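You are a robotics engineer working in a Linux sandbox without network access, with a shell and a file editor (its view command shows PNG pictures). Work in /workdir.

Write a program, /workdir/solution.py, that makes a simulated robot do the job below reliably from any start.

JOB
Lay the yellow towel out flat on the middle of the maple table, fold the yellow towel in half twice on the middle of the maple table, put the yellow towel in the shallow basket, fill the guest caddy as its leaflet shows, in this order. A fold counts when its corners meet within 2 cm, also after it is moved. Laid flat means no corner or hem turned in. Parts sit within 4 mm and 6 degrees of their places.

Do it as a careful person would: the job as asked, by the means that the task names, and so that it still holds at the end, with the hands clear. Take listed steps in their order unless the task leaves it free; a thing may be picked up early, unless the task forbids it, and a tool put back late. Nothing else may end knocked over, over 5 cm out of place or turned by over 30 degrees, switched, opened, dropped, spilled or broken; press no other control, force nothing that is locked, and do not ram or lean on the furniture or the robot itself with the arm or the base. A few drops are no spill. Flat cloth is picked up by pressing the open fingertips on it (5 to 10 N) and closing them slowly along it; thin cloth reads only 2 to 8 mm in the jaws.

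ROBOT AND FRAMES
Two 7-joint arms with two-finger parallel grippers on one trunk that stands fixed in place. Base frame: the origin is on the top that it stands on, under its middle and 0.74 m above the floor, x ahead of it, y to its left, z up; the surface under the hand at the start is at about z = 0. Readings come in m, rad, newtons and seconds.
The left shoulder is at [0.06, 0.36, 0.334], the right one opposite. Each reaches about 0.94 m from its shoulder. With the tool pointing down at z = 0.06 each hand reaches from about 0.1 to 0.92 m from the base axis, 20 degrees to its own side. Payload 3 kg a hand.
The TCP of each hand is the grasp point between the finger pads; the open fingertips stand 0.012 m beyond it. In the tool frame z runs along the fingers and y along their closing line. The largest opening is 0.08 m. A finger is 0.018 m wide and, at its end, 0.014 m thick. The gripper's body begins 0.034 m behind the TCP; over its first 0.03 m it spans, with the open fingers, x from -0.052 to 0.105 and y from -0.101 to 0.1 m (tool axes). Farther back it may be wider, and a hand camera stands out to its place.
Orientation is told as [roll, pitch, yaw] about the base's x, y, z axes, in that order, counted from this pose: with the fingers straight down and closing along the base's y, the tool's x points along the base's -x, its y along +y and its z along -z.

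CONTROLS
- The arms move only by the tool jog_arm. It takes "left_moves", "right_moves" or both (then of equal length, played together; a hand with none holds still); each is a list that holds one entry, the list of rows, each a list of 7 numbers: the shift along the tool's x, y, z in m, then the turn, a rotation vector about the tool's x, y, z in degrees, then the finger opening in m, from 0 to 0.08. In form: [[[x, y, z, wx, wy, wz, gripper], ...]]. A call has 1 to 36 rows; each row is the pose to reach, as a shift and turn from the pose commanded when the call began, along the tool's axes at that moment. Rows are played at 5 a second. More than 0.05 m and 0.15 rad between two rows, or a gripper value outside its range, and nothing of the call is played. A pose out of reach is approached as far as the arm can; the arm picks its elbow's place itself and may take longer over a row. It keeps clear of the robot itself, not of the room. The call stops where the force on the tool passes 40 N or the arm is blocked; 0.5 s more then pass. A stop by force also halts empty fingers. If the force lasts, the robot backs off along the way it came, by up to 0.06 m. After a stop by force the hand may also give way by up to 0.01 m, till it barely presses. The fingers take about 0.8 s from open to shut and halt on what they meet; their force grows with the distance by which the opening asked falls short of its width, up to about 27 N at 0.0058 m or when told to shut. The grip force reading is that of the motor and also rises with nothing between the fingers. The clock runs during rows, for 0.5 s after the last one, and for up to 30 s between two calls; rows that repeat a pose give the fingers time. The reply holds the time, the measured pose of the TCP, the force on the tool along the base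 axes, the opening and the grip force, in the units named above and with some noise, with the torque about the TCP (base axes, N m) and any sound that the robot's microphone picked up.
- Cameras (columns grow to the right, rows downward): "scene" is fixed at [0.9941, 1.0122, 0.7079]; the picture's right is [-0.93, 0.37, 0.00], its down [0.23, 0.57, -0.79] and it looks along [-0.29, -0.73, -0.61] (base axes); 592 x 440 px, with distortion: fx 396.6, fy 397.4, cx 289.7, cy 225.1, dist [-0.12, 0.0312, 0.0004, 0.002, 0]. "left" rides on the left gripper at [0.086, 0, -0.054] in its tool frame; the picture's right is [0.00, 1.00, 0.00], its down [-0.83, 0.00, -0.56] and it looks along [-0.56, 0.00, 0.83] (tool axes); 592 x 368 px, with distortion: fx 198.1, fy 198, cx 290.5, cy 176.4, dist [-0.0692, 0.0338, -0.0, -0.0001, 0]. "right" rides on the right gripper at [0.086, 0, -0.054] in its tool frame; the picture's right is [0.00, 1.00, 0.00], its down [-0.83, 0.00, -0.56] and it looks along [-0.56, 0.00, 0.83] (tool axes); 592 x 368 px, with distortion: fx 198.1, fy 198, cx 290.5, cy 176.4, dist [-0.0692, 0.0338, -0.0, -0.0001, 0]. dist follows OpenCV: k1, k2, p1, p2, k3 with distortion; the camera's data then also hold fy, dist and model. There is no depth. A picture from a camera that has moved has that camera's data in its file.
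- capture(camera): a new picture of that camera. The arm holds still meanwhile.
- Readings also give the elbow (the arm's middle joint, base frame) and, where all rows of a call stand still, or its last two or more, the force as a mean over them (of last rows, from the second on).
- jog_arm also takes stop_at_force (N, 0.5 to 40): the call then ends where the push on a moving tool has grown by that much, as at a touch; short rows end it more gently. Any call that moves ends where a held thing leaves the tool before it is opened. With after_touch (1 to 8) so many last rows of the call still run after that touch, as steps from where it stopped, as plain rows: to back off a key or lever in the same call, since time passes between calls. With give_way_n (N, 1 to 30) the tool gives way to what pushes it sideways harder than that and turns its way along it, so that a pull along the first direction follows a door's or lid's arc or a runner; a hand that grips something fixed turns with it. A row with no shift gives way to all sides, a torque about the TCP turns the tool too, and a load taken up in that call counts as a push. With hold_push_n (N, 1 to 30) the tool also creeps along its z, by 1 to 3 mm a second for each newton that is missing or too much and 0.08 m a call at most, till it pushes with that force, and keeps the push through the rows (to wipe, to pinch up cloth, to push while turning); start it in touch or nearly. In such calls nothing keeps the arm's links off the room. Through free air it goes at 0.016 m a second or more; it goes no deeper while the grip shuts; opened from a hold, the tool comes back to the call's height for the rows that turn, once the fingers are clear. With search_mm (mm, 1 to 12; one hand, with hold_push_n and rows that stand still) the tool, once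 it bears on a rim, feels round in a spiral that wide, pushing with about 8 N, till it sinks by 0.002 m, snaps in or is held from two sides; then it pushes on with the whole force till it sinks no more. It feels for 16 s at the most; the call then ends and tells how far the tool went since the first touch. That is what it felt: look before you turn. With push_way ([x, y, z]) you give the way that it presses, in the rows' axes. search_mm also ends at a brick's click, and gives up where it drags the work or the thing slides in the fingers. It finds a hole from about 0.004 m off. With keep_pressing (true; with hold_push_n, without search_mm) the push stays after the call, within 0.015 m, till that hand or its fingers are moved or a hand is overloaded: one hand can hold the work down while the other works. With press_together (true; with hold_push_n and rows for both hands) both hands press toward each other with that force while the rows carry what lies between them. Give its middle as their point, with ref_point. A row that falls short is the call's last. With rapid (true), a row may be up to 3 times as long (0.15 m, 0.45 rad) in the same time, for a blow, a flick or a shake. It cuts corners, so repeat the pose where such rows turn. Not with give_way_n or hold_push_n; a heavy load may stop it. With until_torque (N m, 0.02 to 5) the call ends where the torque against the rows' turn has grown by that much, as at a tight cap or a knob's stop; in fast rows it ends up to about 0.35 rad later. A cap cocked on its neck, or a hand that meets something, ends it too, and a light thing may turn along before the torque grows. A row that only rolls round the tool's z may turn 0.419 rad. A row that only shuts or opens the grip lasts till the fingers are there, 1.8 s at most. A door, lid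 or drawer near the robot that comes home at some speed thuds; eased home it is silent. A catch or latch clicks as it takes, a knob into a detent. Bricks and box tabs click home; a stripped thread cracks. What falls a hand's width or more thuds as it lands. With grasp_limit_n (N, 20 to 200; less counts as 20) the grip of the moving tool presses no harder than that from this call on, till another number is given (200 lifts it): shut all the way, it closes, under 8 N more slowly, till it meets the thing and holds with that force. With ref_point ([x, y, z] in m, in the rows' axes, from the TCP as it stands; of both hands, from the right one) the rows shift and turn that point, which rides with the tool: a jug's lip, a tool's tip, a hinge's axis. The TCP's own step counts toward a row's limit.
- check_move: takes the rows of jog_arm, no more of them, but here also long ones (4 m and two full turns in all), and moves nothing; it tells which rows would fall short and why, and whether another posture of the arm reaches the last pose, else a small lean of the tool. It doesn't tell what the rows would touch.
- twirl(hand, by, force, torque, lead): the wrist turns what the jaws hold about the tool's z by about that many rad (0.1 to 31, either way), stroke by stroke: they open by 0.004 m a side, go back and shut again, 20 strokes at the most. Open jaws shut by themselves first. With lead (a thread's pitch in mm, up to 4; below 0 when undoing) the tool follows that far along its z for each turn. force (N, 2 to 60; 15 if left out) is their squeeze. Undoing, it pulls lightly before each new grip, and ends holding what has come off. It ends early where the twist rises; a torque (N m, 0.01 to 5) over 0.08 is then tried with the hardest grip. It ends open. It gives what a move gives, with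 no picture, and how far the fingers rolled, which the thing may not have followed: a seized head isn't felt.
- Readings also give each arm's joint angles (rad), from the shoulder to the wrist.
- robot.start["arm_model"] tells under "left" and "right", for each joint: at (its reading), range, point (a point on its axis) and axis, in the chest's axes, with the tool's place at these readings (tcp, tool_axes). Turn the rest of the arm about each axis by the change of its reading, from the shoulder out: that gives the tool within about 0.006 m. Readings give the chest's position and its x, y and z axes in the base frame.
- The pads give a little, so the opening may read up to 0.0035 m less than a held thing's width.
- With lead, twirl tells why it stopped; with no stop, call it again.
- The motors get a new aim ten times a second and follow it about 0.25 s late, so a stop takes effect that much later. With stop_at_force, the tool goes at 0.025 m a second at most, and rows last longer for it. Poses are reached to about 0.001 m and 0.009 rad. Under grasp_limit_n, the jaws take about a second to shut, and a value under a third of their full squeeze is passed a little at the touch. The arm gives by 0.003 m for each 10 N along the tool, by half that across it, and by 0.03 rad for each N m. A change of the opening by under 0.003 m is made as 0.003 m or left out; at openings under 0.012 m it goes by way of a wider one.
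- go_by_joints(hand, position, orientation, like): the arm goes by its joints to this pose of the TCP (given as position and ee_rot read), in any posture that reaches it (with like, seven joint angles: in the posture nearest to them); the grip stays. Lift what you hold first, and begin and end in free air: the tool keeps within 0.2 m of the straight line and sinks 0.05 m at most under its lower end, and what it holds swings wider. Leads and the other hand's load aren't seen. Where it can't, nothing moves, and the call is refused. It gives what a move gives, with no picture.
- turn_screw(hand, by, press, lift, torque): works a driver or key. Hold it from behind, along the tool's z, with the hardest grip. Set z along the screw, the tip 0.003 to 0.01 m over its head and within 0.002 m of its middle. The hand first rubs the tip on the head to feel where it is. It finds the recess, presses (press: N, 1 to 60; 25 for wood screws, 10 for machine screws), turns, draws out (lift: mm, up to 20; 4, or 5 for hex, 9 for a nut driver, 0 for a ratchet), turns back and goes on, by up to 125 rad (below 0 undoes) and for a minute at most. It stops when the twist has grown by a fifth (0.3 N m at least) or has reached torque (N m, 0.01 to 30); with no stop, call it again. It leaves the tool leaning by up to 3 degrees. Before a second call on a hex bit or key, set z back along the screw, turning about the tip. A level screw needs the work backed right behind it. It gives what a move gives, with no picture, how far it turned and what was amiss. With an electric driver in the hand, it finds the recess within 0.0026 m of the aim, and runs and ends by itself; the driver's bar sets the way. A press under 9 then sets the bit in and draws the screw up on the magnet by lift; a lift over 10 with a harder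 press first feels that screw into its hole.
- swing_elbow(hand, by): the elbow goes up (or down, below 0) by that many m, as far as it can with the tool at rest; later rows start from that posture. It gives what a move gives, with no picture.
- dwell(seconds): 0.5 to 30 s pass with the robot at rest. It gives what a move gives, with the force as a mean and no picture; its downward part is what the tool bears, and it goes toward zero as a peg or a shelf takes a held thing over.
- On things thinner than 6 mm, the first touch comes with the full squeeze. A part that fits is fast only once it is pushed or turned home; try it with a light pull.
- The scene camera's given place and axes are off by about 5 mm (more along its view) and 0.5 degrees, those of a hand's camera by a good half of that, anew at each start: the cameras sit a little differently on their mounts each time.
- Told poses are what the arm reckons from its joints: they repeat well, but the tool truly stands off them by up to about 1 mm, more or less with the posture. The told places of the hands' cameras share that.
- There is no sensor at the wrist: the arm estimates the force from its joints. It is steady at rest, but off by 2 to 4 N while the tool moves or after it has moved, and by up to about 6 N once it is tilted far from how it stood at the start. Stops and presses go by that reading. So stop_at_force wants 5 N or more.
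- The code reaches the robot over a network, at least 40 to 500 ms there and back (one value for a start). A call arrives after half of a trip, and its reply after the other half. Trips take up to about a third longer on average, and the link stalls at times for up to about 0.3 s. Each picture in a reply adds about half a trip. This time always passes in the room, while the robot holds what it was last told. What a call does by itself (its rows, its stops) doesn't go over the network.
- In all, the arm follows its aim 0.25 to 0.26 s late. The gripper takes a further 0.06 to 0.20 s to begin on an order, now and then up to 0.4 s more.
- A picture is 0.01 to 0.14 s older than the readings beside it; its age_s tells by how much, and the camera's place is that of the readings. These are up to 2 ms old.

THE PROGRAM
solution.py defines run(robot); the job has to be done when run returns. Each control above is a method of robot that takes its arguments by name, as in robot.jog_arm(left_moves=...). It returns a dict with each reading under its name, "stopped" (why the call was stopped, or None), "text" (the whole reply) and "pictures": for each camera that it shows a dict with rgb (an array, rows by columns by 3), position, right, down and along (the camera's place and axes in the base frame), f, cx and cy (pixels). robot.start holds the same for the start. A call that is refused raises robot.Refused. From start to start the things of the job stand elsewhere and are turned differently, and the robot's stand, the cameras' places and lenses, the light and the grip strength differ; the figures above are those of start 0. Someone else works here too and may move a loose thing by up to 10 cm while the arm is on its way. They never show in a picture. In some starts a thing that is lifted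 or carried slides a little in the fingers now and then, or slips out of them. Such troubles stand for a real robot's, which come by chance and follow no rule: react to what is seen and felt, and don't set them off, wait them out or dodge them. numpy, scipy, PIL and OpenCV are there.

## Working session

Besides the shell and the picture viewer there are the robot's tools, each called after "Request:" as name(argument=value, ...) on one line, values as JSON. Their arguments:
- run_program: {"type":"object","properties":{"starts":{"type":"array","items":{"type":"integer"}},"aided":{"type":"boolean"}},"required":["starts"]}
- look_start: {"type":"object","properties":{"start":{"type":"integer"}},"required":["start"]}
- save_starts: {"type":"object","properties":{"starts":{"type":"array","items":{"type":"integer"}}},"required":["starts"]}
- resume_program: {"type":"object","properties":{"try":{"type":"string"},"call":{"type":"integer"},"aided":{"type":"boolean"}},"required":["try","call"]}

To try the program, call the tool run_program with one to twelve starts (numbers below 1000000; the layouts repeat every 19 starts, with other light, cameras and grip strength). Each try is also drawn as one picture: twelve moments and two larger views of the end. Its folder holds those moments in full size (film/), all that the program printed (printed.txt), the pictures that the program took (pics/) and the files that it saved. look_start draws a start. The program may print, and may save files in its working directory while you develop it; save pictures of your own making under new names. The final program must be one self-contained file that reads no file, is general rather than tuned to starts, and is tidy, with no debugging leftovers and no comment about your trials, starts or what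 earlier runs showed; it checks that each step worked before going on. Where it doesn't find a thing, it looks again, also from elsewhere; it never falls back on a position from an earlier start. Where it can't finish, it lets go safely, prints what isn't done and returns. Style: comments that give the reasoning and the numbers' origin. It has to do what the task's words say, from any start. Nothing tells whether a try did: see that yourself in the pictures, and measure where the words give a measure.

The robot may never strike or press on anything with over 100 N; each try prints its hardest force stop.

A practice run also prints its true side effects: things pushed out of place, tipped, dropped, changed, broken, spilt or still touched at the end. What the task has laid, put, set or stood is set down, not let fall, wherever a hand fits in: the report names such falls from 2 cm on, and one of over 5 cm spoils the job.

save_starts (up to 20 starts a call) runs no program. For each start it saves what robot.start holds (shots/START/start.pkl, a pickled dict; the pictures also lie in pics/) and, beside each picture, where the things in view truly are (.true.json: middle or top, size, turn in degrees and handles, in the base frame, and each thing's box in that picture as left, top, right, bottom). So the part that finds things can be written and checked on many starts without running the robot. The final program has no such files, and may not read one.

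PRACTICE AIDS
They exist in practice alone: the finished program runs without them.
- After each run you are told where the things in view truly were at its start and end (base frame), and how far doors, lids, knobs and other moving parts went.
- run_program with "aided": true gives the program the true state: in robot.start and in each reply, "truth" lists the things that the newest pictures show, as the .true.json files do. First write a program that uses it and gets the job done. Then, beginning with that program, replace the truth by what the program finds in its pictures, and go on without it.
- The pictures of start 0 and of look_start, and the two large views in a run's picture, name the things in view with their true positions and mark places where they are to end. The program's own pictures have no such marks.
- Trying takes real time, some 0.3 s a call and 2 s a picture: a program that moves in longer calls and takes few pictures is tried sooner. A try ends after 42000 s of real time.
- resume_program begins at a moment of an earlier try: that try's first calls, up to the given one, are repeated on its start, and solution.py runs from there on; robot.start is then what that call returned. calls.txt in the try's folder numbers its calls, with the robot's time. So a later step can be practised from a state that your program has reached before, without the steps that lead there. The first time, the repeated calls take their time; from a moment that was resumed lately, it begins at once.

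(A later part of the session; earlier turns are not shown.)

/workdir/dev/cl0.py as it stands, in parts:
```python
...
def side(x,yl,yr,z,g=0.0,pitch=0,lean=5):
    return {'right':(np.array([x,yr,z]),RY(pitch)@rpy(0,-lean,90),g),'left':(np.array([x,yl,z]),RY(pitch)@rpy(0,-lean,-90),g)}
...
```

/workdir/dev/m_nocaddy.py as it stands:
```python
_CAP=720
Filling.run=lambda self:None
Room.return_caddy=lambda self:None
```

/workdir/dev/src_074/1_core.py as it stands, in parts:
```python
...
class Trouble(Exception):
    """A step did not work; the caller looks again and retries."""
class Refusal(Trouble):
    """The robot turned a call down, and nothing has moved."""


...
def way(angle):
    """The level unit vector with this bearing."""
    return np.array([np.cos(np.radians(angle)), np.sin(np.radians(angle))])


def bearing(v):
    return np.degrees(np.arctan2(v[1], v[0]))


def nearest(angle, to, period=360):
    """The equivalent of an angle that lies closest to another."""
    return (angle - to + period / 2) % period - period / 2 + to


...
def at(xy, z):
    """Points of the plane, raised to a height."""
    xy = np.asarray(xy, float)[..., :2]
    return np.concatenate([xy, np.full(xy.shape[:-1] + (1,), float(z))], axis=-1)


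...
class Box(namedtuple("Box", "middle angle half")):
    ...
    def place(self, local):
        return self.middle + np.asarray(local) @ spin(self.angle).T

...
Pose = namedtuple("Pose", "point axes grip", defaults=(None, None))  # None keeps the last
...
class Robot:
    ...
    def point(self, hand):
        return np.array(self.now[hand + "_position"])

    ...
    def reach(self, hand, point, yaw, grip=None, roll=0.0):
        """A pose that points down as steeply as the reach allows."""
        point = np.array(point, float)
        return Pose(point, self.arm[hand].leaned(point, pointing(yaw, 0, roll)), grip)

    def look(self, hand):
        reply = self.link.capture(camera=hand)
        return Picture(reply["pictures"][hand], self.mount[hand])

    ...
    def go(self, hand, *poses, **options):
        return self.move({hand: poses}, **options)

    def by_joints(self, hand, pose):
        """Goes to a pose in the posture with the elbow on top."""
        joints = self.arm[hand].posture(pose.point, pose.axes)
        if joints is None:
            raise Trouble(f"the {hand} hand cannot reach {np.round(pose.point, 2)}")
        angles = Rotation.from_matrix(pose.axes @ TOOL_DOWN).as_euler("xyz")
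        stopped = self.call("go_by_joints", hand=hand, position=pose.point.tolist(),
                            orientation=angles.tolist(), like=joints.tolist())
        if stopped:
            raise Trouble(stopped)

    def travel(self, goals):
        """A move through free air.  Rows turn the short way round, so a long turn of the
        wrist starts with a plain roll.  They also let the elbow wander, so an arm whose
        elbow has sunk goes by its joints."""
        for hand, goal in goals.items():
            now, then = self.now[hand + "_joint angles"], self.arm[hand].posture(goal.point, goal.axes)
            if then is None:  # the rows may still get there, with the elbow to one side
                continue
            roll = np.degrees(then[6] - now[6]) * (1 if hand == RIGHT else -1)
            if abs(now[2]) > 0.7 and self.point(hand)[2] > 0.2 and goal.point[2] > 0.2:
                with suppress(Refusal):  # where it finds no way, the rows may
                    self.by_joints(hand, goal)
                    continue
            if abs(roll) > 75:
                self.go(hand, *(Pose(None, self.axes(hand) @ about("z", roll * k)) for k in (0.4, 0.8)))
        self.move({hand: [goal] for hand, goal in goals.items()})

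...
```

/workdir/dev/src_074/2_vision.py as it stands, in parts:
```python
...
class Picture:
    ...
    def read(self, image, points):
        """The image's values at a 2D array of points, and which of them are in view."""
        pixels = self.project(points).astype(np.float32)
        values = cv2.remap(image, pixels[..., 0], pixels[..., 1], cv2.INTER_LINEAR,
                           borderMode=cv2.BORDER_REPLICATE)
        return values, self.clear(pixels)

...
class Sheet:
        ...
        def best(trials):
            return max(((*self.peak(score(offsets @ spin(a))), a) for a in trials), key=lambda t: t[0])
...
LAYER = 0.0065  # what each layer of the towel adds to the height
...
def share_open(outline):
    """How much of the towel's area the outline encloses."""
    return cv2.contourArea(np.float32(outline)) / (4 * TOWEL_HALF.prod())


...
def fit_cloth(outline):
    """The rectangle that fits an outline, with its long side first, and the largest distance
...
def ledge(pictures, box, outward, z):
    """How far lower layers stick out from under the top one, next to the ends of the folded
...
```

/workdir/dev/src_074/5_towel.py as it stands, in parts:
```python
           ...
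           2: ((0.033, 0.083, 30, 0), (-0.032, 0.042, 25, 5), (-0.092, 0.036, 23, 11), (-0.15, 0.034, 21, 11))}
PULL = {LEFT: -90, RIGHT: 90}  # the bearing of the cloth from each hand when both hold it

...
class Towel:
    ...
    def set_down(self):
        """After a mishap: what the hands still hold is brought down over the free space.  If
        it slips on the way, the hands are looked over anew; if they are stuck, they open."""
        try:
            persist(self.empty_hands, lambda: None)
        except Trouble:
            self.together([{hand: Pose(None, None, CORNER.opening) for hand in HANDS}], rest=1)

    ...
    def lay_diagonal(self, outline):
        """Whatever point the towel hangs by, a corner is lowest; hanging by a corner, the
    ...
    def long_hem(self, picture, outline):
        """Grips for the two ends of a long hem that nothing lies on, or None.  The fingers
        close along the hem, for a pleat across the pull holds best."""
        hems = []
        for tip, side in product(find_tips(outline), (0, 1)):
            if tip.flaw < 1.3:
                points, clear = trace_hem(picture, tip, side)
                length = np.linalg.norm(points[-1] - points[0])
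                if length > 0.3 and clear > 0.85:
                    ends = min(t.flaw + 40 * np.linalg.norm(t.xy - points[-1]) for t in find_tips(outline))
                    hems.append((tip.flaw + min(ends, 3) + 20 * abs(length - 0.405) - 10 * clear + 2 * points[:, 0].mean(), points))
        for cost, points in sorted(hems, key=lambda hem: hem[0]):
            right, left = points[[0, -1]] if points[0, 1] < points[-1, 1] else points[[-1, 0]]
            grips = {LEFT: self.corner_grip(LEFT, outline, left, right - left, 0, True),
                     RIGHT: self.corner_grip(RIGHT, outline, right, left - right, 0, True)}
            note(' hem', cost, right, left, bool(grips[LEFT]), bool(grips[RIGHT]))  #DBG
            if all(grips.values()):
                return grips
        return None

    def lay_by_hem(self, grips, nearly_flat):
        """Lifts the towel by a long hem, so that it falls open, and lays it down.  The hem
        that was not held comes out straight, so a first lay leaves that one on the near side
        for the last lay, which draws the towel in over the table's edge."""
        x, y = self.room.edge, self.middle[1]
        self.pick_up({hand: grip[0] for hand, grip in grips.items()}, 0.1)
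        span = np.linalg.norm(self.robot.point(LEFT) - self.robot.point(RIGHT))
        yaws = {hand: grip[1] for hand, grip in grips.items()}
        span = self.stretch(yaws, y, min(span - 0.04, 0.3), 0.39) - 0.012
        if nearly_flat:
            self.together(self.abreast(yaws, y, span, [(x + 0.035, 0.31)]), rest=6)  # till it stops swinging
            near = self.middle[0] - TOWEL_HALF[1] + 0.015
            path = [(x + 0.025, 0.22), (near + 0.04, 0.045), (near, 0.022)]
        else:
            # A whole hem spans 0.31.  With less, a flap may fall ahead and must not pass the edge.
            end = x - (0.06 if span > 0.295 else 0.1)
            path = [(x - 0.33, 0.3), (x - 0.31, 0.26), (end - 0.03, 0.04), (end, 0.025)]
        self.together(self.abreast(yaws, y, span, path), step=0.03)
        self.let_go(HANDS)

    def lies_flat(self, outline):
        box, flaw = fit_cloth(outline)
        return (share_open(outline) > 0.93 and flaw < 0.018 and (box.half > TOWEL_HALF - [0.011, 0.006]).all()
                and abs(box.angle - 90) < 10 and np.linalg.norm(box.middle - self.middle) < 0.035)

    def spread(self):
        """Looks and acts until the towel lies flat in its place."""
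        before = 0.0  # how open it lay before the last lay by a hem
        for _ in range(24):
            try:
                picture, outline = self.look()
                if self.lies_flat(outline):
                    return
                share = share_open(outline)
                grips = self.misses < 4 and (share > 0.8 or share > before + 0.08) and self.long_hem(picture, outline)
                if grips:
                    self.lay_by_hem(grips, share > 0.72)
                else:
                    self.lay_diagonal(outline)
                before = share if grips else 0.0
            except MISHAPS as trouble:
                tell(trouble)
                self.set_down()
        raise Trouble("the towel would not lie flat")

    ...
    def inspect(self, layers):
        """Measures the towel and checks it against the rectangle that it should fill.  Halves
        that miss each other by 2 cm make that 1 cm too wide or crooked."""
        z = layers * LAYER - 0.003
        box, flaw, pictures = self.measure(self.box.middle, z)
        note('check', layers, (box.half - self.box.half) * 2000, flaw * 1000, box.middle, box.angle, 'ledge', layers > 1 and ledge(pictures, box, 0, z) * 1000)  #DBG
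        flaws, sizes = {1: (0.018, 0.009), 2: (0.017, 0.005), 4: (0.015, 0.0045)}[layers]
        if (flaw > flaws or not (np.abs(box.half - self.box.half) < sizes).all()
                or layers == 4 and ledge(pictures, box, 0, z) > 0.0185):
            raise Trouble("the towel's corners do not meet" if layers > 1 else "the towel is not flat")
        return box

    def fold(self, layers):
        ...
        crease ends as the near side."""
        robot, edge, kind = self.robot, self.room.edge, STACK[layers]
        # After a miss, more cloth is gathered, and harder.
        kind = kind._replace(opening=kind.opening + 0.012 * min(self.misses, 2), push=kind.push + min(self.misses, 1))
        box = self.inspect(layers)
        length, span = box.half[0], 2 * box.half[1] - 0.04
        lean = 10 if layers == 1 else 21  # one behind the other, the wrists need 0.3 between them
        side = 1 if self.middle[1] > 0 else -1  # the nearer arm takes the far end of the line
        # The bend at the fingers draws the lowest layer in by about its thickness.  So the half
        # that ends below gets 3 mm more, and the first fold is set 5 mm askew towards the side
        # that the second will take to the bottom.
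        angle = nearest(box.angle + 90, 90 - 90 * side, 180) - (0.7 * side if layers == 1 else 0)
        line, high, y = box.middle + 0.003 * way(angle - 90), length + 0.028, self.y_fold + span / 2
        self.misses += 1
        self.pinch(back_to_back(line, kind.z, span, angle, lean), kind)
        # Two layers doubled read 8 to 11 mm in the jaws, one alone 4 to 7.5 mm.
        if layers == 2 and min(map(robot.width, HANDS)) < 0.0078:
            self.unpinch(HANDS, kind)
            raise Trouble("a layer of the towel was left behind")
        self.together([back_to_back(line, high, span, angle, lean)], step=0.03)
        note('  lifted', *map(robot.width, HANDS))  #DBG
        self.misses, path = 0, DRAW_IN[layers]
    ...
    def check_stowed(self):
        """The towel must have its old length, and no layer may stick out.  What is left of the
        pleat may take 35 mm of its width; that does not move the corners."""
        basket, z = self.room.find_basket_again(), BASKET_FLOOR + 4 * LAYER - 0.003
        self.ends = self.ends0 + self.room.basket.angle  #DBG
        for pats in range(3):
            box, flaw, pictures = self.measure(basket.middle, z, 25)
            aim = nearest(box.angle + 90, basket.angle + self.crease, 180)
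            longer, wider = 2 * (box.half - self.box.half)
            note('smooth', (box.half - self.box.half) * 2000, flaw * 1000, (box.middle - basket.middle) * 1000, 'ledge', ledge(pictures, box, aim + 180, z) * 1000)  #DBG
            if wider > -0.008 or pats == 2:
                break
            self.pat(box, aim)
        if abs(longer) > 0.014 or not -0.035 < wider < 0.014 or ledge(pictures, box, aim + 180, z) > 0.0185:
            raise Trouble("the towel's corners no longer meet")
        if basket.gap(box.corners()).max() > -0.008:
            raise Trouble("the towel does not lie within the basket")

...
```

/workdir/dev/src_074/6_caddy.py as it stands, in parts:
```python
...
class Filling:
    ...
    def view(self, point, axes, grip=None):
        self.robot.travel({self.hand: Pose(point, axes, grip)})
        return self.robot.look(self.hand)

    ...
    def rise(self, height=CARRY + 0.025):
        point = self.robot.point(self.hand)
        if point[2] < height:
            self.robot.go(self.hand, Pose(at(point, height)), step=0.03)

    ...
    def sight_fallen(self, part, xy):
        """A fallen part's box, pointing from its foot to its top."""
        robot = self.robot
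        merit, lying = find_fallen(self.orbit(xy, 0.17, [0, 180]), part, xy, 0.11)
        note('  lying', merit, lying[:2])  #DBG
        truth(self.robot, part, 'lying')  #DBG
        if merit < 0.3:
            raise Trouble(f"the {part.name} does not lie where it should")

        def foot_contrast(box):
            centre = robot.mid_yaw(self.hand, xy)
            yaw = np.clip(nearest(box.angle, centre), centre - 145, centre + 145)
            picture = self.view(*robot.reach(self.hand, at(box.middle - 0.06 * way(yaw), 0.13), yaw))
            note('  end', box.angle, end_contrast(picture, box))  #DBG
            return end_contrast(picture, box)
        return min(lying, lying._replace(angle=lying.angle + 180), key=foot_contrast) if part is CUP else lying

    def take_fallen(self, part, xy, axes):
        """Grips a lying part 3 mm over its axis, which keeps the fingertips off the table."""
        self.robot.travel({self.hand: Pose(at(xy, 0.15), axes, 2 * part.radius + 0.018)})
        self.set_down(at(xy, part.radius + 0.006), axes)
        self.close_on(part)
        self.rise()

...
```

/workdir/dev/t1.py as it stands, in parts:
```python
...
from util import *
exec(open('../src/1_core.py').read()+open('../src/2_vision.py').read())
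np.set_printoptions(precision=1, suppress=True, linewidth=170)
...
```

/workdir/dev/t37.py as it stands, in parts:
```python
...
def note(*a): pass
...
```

```bash
cd /workdir; cat dev/t24.py; python3 dev/t24.py 074 2>/dev/null; python3 dev/t24.py 073 2>/dev/null;  python3 dev/t24.py 072 2>/dev/null; python3 dev/t24.py 071 2>/dev/null; python3 dev/t24.py 070 2>/dev/null
```

```text
import glob,re,sys,numpy as np
from scipy import optimize
np.set_printoptions(linewidth=200,suppress=True)
# corners from bottom to top, relative to the mean of the inner two: (out from crease 2, along out from crease 1)
T,B=[],[]; quiet=len(sys.argv)>2
I=lambda a:' '.join('%3d'%round(x) for x in a)
for f in sorted(glob.glob('/workdir/runs/%s_*/log.txt'%sys.argv[1])):
    L=[l for l in open(f) if 'merit' not in l]; name=f.split('/')[3][9:]; last=None
    for i,l in enumerate(L):
        if l.startswith('check') and '[[' in L[i-1]:
            C=np.array(eval(re.search(r'\[\[.*\]\]',L[i-1]).group()),float); w=l.split(); lay=int(w[1]); mid=np.array(eval(w[4]))*1000; ang=float(w[5])
            if last is not None and lay==last[0] and np.abs(C-last[1]).max()<3: continue
            last=lay,C; chk='%s f%.0f'%(np.round(eval(w[2])).astype(int),float(w[3]))
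            u=np.array([np.cos(np.radians(ang)),np.sin(np.radians(ang))]); v=np.array([-u[1],u[0]])
            if lay==4:
                o=np.argsort(C[:,2]); t,h=o[3],o[2]
                if (t-h)%2==0: h=o[1]
                C=C[[(h+2)%4,(t+2)%4,h,t]]; m=C[:,:2].mean(0)-mid; u*=np.sign(m@u); v*=np.sign(m@v); D=C[:,:2]-C[1:3,:2].mean(0)
                d=np.linalg.norm(C[:,None,:2]-C[:,:2],axis=-1); b=C[:,2].min()>8
                if d.max()<35: (B if b else T).append(np.c_[D@v,D@u])
                if not quiet: print(name,'    B' if b else '  4  ','out',I(D@v),' along',I(D@u),' gap %.0f'%d.max(),chk)
            elif lay==2 and not quiet: print(name,'2',L[i-1].split('GAP2')[-1].strip()[:30],chk)
T,B=np.array(T),np.array(B)
for n,X in(('table',T),('basket',B)): print(n,len(X),'mean out',I(X.mean(0)[:,0]),'along',I(X.mean(0)[:,1]),'sd out',I(X.std(0)[:,0]),'along',I(X.std(0)[:,1]))
def gaps(X,p):
    a,s,b,d=p; k=136/208
    Y=X+np.array([[s,-a-k*s],[0,0],[0,0],[-s,-a+k*s]])+np.array([[b,d],[b,d],[0,0],[0,0]])
    return np.linalg.norm(Y[:,:,None]-Y[:,None],axis=-1).max(axis=(1,2))
for mask in([1,0,0,0],[1,1,0,0],[1,0,1,0],[1,1,1,1]):
    r=optimize.minimize(lambda p:np.mean(gaps(B,p*mask)**4)+np.mean(gaps(T,p*mask)**4),np.ones(4)*3,method='Powell').x*mask
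    print('a,s,b,d',I(r),'T',I(gaps(T,r)),'B',I(gaps(B,r)))
for r in([6,5,2,4],[6,5,4,6],[7,4,4,6],[8,4,4,6],[7,4,4,4]): print(r,'T',I(gaps(T,r)),'B',I(gaps(B,r)))
1102 2 [0,4] [4,4] [0 4] f5
1102   4   out  -8   0   0 -12  along   0  -2   2  11  gap 18 [0 5] f12
1103 2 [1,3] [2,4] [-3  6] f7
1103   4   out -13  -4   4 -16  along   3   0   0  10  gap 22 [-3  6] f9
1105 2 [-1,4] [4,4] [-1  5] f6
1105   4   out -11  -1   1 -10  along  -1  -1   1  10  gap 15 [1 4] f10
1106 2 [6,7] [4,5] [1 4] f6
1106   4   out -15  -3   3 -14  along   8   1  -1  11  gap 20 [-1  8] f14
1109 2 [3,1] [0,-1] [2 6] f5
1109   4   out -12   0   0 -10  along   4  -2   2  12  gap 17 [0 4] f11
1111 2 [2,3] [2,0] [1 7] f4
1111   4   out -18  -1   1   0  along   6   0   0   4  gap 20 [0 4] f8
1113 2 [-1,4] [2,3] [-2  3] f6
1113   4   out -11  -1   1 -13  along   4  -1   1  11  gap 18 [0 4] f13
1117 2 [2,-2] [1,0] [0 4] f8
1117   4   out -14   0   0  -6  along   5  -1   1   8  gap 15 [3 4] f13
1118 2 [1,1] [3,1] [-2  7] f7
1118   4   out -18   0   0 -11  along   7   0   0  10  gap 19 [-1  5] f10
table 9 mean out -13  -1   1 -10 along   4  -1   1  10 sd out   3   1   1   5 along   3   1   1   2
1001 2 [7,1] [3,0] [-1  6] f6
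1001   4   out -16  -4   4   1  along   7   1  -1   5  gap 21 [-1  2] f7
1002 2 [3,0] [9,2] [0 5] f5
1002   4   out -16  -2   2  -6  along   4   0   0  12  gap 18 [0 4] f8
1003 2 [2,0] [7,-1] [1 5] f6
1003   4   out -13  -3   3   2  along  -1   0   0   7  gap 16 [2 4] f9
1005 2 [1,4] [3,4] [2 4] f10
1005 2 [1,3] [4,6] [-3  2] f7
1005   4   out -12  -2   2  -6  along   1   1  -1   1  gap 14 [2 6] f9
1006 2 [0,-3] [5,-1] [0 6] f6
1006 2 [0,-1] [6,-3] [-4  2] f6
1006   4   out -18  -2   2  -3  along   2  -1   1   6  gap 20 [3 6] f7
1007 2 [7,-1] [5,-1] [0 6] f5
1007   4   out -16   0   0   1  along   6   0   0   8  gap 18 [0 3] f7
1007 2 [8,-2] [2,-3] [1 4] f5
1007   4   out -18  -2   2  -1  along   7   0   0   8  gap 21 [0 2] f7
1008 2 [6,0] [3,-2] [-1  6] f5
1008   4   out -14  -2   2  -3  along   4  -1   1   9  gap 16 [0 3] f7
1009 2 [2,3] [4,1] [-1  5] f5
1009 2 [4,1] [4,2] [-5  2] f7
1009   4   out -20  -1   1  -5  along   5  -3   3   9  gap 21 [3 5] f8
1011 2 [5,0] [4,-2] [-1  5] f6
1011   4   out -12  -8   8   7  along   5   1  -1   6  gap 21 [-2  4] f8
1012 2 [4,-2] [1,0] [-3  5] f7
1012   4   out -15  -3   3  -3  along   3  -1   1   7  gap 18 [0 4] f7
1013 2 [9,2] [3,2] [1 5] f6
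1013   4   out -13  -3   3  -1  along   4   1  -1   6  gap 16 [-1  3] f7
1018 2 [3,-2] [4,-1] [2 5] f5
1018 2 [3,-1] [5,-3] [-2  3] f5
1018   4   out -28   0   0  -2  along  11  -1   1   8  gap 30 [1 2] f6
table 13 mean out -16  -3   3  -1 along   5   0   0   7 sd out   4   2   2   3 along   3   1   1   2
903 2 [0,1] [3,0] [-1  6] f7
903   4   out -17   0   0   2  along   4   0   0   3  gap 19 [-2  2] f8
904 2 [0,-4] [8,-2] [2 3] f6
904   4   out  51  47 -47 -46  along -73 -74  74  82  gap 183 [13 57] f62
905 2 [1,2] [2,1] [1 4] f5
905   4   out -15   1  -1 -11  along   5   0   0   9  gap 17 [-1  4] f9
905     B out -20   1  -1 -14  along   9  -2   2  13  gap 23 [  2 -32] f68
907 2 [0,1] [2,1] [-1  4] f6
907   4   out -18  -1   1   1  along   4   0   0   4  gap 19 [0 1] f8
908 2 [2,-2] [4,1] [0 6] f9
908   4   out -16  -2   2  -2  along   6   0   0   8  gap 20 [2 4] f9
909 2 [3,3] [1,2] [-2  5] f6
909   4   out  51  45 -45 -40  along -69 -74  74  73  gap 173 [ 7 58] f66
909 2 [7,0] [3,2] [-1  8] f5
909   4   out -13  -2   2 -10  along   5  -1   1  14  gap 17 [0 5] f12
910 2 [10,-2] [2,-1] [0 6] f7
910   4   out -11  -7   7   8  along   3   0   0   2  gap 19 [-2  2] f7
910     B out -10  -7   7   7  along   5   0   0  -6  gap 21 [ 19 -38] f35
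911 2 [10,1] [3,-1] [0 8] f6
911   4   out -24   0   0   1  along  11   1  -1   5  gap 27 [-2  3] f8
table 7 mean out -16  -2   2  -2 along   5   0   0   7 sd out   4   2   2   6 along   2   1   1   4
basket 2 mean out -15  -3   3  -3 along   7  -1   1   3 sd out   5   4   4  11 along   2   1   1   9
a,s,b,d   8   0   0   0 T  19  16  19  19  16  19  25 B  21  21
a,s,b,d   7   3   0   0 T  15  15  17  16  16  17  22 B  20  17
a,s,b,d   8   0   4   0 T  17  16  17  15  15  15  24 B  21  18
a,s,b,d   7   2   1   1 T  15  15  16  15  15  15  22 B  20  17
[6, 5, 2, 4] T  13  19  13  12  19  13  19 B  24  15
[6, 5, 4, 6] T  13  21  13  11  19  11  19 B  25  16
[7, 4, 4, 6] T  14  20  14  11  18  11  20 B  24  18
[8, 4, 4, 6] T  15  20  14  11  17  11  20 B  24  19
[7, 4, 4, 4] T  14  20  14  11  18  11  20 B  24  16
800 2 [0,2] [4,1] [-1  5] f9
800   4   out -16  -1   1  -9  along   5   1  -1   9  gap 19 [-2  4] f8
801 2 [2,1] [2,1] [0 3] f5
801   4   out -16  -3   3  -7  along   5   1  -1   8  gap 19 [-1  4] f9
802 2 [1,3] [3,4] [0 5] f5
802   4   out -16 -39  39 -11  along 100  -4   4 102  gap 111 [ 8 33] f38
802 2 [1,1] [7,2] [0 6] f6
802   4   out -16  -4   4  -7  along   4   1  -1   7  gap 20 [-1  3] f8
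803 2 [1,3] [3,3] [0 5] f5
803 2 [1,2] [5,5] [-6  2] f5
803 2 [2,1] [6,7] [-7  1] f7
803 2 [2,1] [8,2] [-2  7] f5
803   4   out -20  -4   4 -13  along   9   1  -1  12  gap 25 [-2  7] f11
804 2 [-35,21] [6,24] [7 4] f14
804 2 [-32,23] [8,24] [5 1] f18
804 2 [-1,-2] [6,-1] [2 6] f7
804 2 [0,0] [6,-2] [-3  3] f7
804 2 [-1,-2] [6,-2] [-4  1] f10
805 2 [3,2] [3,4] [-2  4] f7
805   4   out -18  -1   1 -10  along   7   2  -2   6  gap 21 [0 4] f10
806 2 [3,3] [4,0] [-1  5] f4
806   4   out -17  -1   1  -8  along   6   0   0   9  gap 18 [-2  4] f8
807 2 [2,1] [1,-1] [0 4] f7
807   4   out -18  -2   2  -4  along   7   3  -3   5  gap 22 [1 2] f9
808 2 [0,2] [2,2] [2 4] f6
808   4   out -18  -1   1 -12  along   7   1  -1  10  gap 22 [0 5] f11
809 2 [1,0] [3,0] [1 4] f6
809   4   out -16   0   0 -14  along   2   1  -1   6  gap 17 [-2  3] f9
810 2 [3,-1] [4,0] [0 5] f6
810   4   out -13  -3   3  -7  along   1   1  -1   7  gap 15 [-1  4] f8
811 2 [1,2] [3,2] [0 4] f7
811   4   out -17  -1   1 -11  along   4   0   0   9  gap 18 [-1  4] f9
table 11 mean out -17  -2   2  -9 along   5   1  -1   8 sd out   2   1   1   3 along   2   1   1   2
700 2 [8,-2] [2,-1] [0 3] f6
700   4   out -14  -3   3   1  along   5   0   0   6  gap 18 [1 0] f7
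701 2 [4,-2] [4,-1] [-3  5] f8
701   4   out -14  -3   3   0  along   4   1  -1   8  gap 18 [1 2] f8
704 2 [9,0] [2,-1] [2 8] f15
705 2 [1,3] [5,2] [2 4] f6
705   4   out -20  -1   1  -6  along   3   1  -1   7  gap 22 [2 6] f9
706 2 [3,1] [3,-1] [0 5] f5
706   4   out -25  -2   2  -4  along  13   2  -2   5  gap 31 [1 3] f8
707 2 [7,0] [5,1] [1 2] f16
708 2 [7,-1] [3,1] [0 4] f6
708   4   out -15  -3   3  -5  along   7   2  -2   8  gap 20 [0 4] f8
709 2 [6,-3] [3,-2] [-1  3] f6
709   4   out -10  -1   1   2  along   2  -1   1   4  gap 12 [-1  1] f9
710 2 [3,0] [8,2] [-1  5] f19
718 2 [2,2] [3,3] [-1  4] f11
718   4   out -15  -3   3  -5  along   3   1  -1   6  gap 18 [1 6] f9
table 7 mean out -16  -2   2  -2 along   5   1  -1   6 sd out   5   1   1   3 along   4   1   1   1
```

```bash
cd /workdir; python3 - <<'EOF'
def sub(f,a,b):
    s=open(f).read(); assert s.count(a)==1,(f,a,s.count(a)); open(f,'w').write(s.replace(a,b))
T='src/5_towel.py'
# 1: which way the cloth lies from the hem
sub(T,'''        """Grips for the two ends of a long hem that nothing lies on, or None.  The fingers
        close along the hem, for a pleat across the pull holds best."""''','''        """Grips for the two ends of a long hem that nothing lies on and whether it is the
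        near hem, or None.  The fingers close along the hem, for a pleat across the pull
        holds best."""''')
sub(T,'''                    hems.append((tip.flaw + min(ends, 3) + 20 * abs(length - 0.405) - 10 * clear + 2 * points[:, 0].mean(), points))
        for cost, points in sorted(hems, key=lambda hem: hem[0]):''','''                    cost = tip.flaw + min(ends, 3) + 20 * abs(length - 0.405) - 10 * clear + 2 * points[:, 0].mean()
                    hems.append((cost, points, tip.sides[1 - side]))
        for cost, points, to_cloth in sorted(hems, key=lambda hem: hem[0]):''')
sub(T,'''            if all(grips.values()):
                return grips
''','''            if all(grips.values()):
                return grips, to_cloth @ way(bearing(left - right) - 90) > 0
''')
sub(T,'''    def lay_by_hem(self, grips, nearly_flat):
        """Lifts the towel by a long hem, so that it falls open, and lays it down.  The hem
        that was not held comes out straight, so a first lay leaves that one on the near side
        for the last lay, which draws the towel in over the table's edge."""''','''    def lay_by_hem(self, grips, last):
        """Lifts the towel by a long hem, so that it falls open, and lays it down.  The hem
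        that was not held comes out straight, so a first lay leaves that one on the near side.
        The last lay draws the towel in over the table's edge, by the near hem only: the far
        one would end turned in."""''')
sub(T,'''        if nearly_flat:
''','''        if last:
''')
sub(T,'''            end = x - (0.06 if span > 0.295 else 0.1)''','''            end = x - (0.055 if span > 0.295 else 0.1)''')
sub(T,'''                grips = self.misses < 4 and (share > 0.8 or share > before + 0.08) and self.long_hem(picture, outline)
                if grips:
                    self.lay_by_hem(grips, share > 0.72)
                else:
                    self.lay_diagonal(outline)
                before = share if grips else 0.0''','''                hem = self.misses < 4 and (share > 0.8 or share > before + 0.08) and self.long_hem(picture, outline)
                if hem:
                    grips, near = hem
                    note(' by hem', share, near)  #DBG
                    self.lay_by_hem(grips, near and share > 0.72)
                else:
                    self.lay_diagonal(outline)
                before = share if hem else 0.0''')
# 2
sub(T,'''        box, flaw = fit_cloth(outline)
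        return (share_open(outline) > 0.93 and flaw < 0.018 and''','''        """Rounded corners alone make a flaw of up to 14 mm, one that is tucked in makes more."""
        box, flaw = fit_cloth(outline)
        return (share_open(outline) > 0.93 and flaw < 0.0155 and''')
sub(T,'''        for _ in range(24):
            try:
                picture, outline = self.look()
                if self.lies_flat(outline):''','''        for lays in range(24):
            try:
                picture, outline = self.look()
                if lays and self.lies_flat(outline):''')
sub(T,'''"""Looks and acts until the towel lies flat in its place."""''','''"""Lays the towel anew, again and again, until it is seen to lie flat in its place."""''')
sub(T,"layers == 4 and ledge(pictures, box, 0, z) > 0.0185","layers == 4 and ledge(pictures, box, 0, z) > LEDGE")
sub(T,"ledge(pictures, box, aim + 180, z) > 0.0185","ledge(pictures, box, aim + 180, z) > LEDGE")
sub(T,'''PULL = {LEFT''','''LEDGE = 0.0195  # how far a layer may stick out from under the top one: the job allows 2 cm
PULL = {LEFT''')
# 4
sub(T,'''        # The bend at the fingers draws the lowest layer in by about its thickness.  So the half
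        # that ends below gets 3 mm more, and the first fold is set 5 mm askew towards the side
        # that the second will take to the bottom.
        angle = nearest(box.angle + 90, 90 - 90 * side, 180) - (0.7 * side if layers == 1 else 0)
        line, high, y = box.middle + 0.003 * way(angle - 90), length + 0.028, self.y_fold + span / 2
''','''        # The bend at the fingers draws the lowest layer in by about its thickness, and the second
        # crease takes up 2 cm of its outer layer.  The first fold makes up for both: its lower
        # half gets a little more, and its upper half is set askew towards the side that will end
        # at the bottom.
        more, askew = (LAYER, 1.2) if layers == 1 else (0, 0)
        angle = nearest(box.angle + 90, 90 - 90 * side, 180) - askew * side
        line, high, y = box.middle + more * way(angle - 90), length + 0.028, self.y_fold + span / 2
''')
sub(T,"if wider > -0.008 or pats == 2:","if wider > -0.015 or pats == 2:")
# 3
C='src/1_core.py'
sub(C,'''    """The robot turned a call down, and nothing has moved."""''','''    """A move was turned down, and nothing has moved."""''')
sub(C,'''            raise Trouble(f"the {hand} hand cannot reach''','''            raise Refusal(f"the {hand} hand cannot reach''')
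sub(C,'''        elbow has sunk goes by its joints."""''','''        elbow has sunk goes by its joints, well above the table."""''')
sub(C,'''            if abs(now[2]) > 0.7 and self.point(hand)[2] > 0.2 and goal.point[2] > 0.2:
                with suppress(Refusal):  # where it finds no way, the rows may
                    self.by_joints(hand, goal)
''','''            if abs(now[2]) > 0.7 and self.point(hand)[2] > 0.2:
                with suppress(Refusal):  # where it finds no way, the rows may
                    self.by_joints(hand, goal._replace(point=at(goal.point, max(goal.point[2], 0.22))))
''')
# 5
D='src/6_caddy.py'
sub(D,"        if merit < 0.3:\n","        if merit < 0.14:\n")
sub(D,'''            picture = self.view(*robot.reach(self.hand, at(box.middle - 0.06 * way(yaw), 0.13), yaw))''','''            self.rise(0.21)
            picture = self.view(*robot.reach(self.hand, at(box.middle - 0.06 * way(yaw), 0.13), yaw))''')
sub(D,'''        self.set_down(at(xy, part.radius + 0.006), axes)
''','''        if self.robot.go(self.hand, Pose(at(xy, part.radius + 0.02)), step=0.005, stop_at_force=10):
            raise Trouble(f"there is no room for the hand round the {part.name}")
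        self.set_down(at(xy, part.radius + 0.006), axes)
''')
EOF
python3 build.py debug; timeout 300 python3 dev/t32.py 2>&1 | tail -8
```

```text
1854 lines
stretch right [0.773 0.155 0.144] 0.702
stretch right [0.773 0.155 0.124] 0.704
stretch right [0.773 0.155 0.103] 0.707
stretch right [0.773 0.155 0.083] 0.71
stretch right [0.757 0.155 0.073] 0.702
j5,6 fold2 [ 1.62  0.33 -0.57  0.52] basket [0.458 0.43 ] stretch [0.359 0.605] [0.508 0.678] leaflet 26 gap 0.02
layout 17 j5,6 fold2 [ 1.77  0.25 -0.73  0.36] basket [0.475 0.37 ] stretch [0.365 0.537] [0.516 0.662] leaflet 48 gap 0.02
layout 18 j5,6 fold2 [ 1.76  0.25 -0.73  0.36] basket [0.473 0.367] stretch [0.362 0.538] [0.516 0.659] leaflet 67 gap 0.02
```

```bash
cd /workdir; sed -i 's/_CAP=720/_CAP=640/' dev/m_nocaddy.py; python3 build.py dev/m_nocaddy.py; cp -r src dev/src_075
```

```text
1859 lines
```

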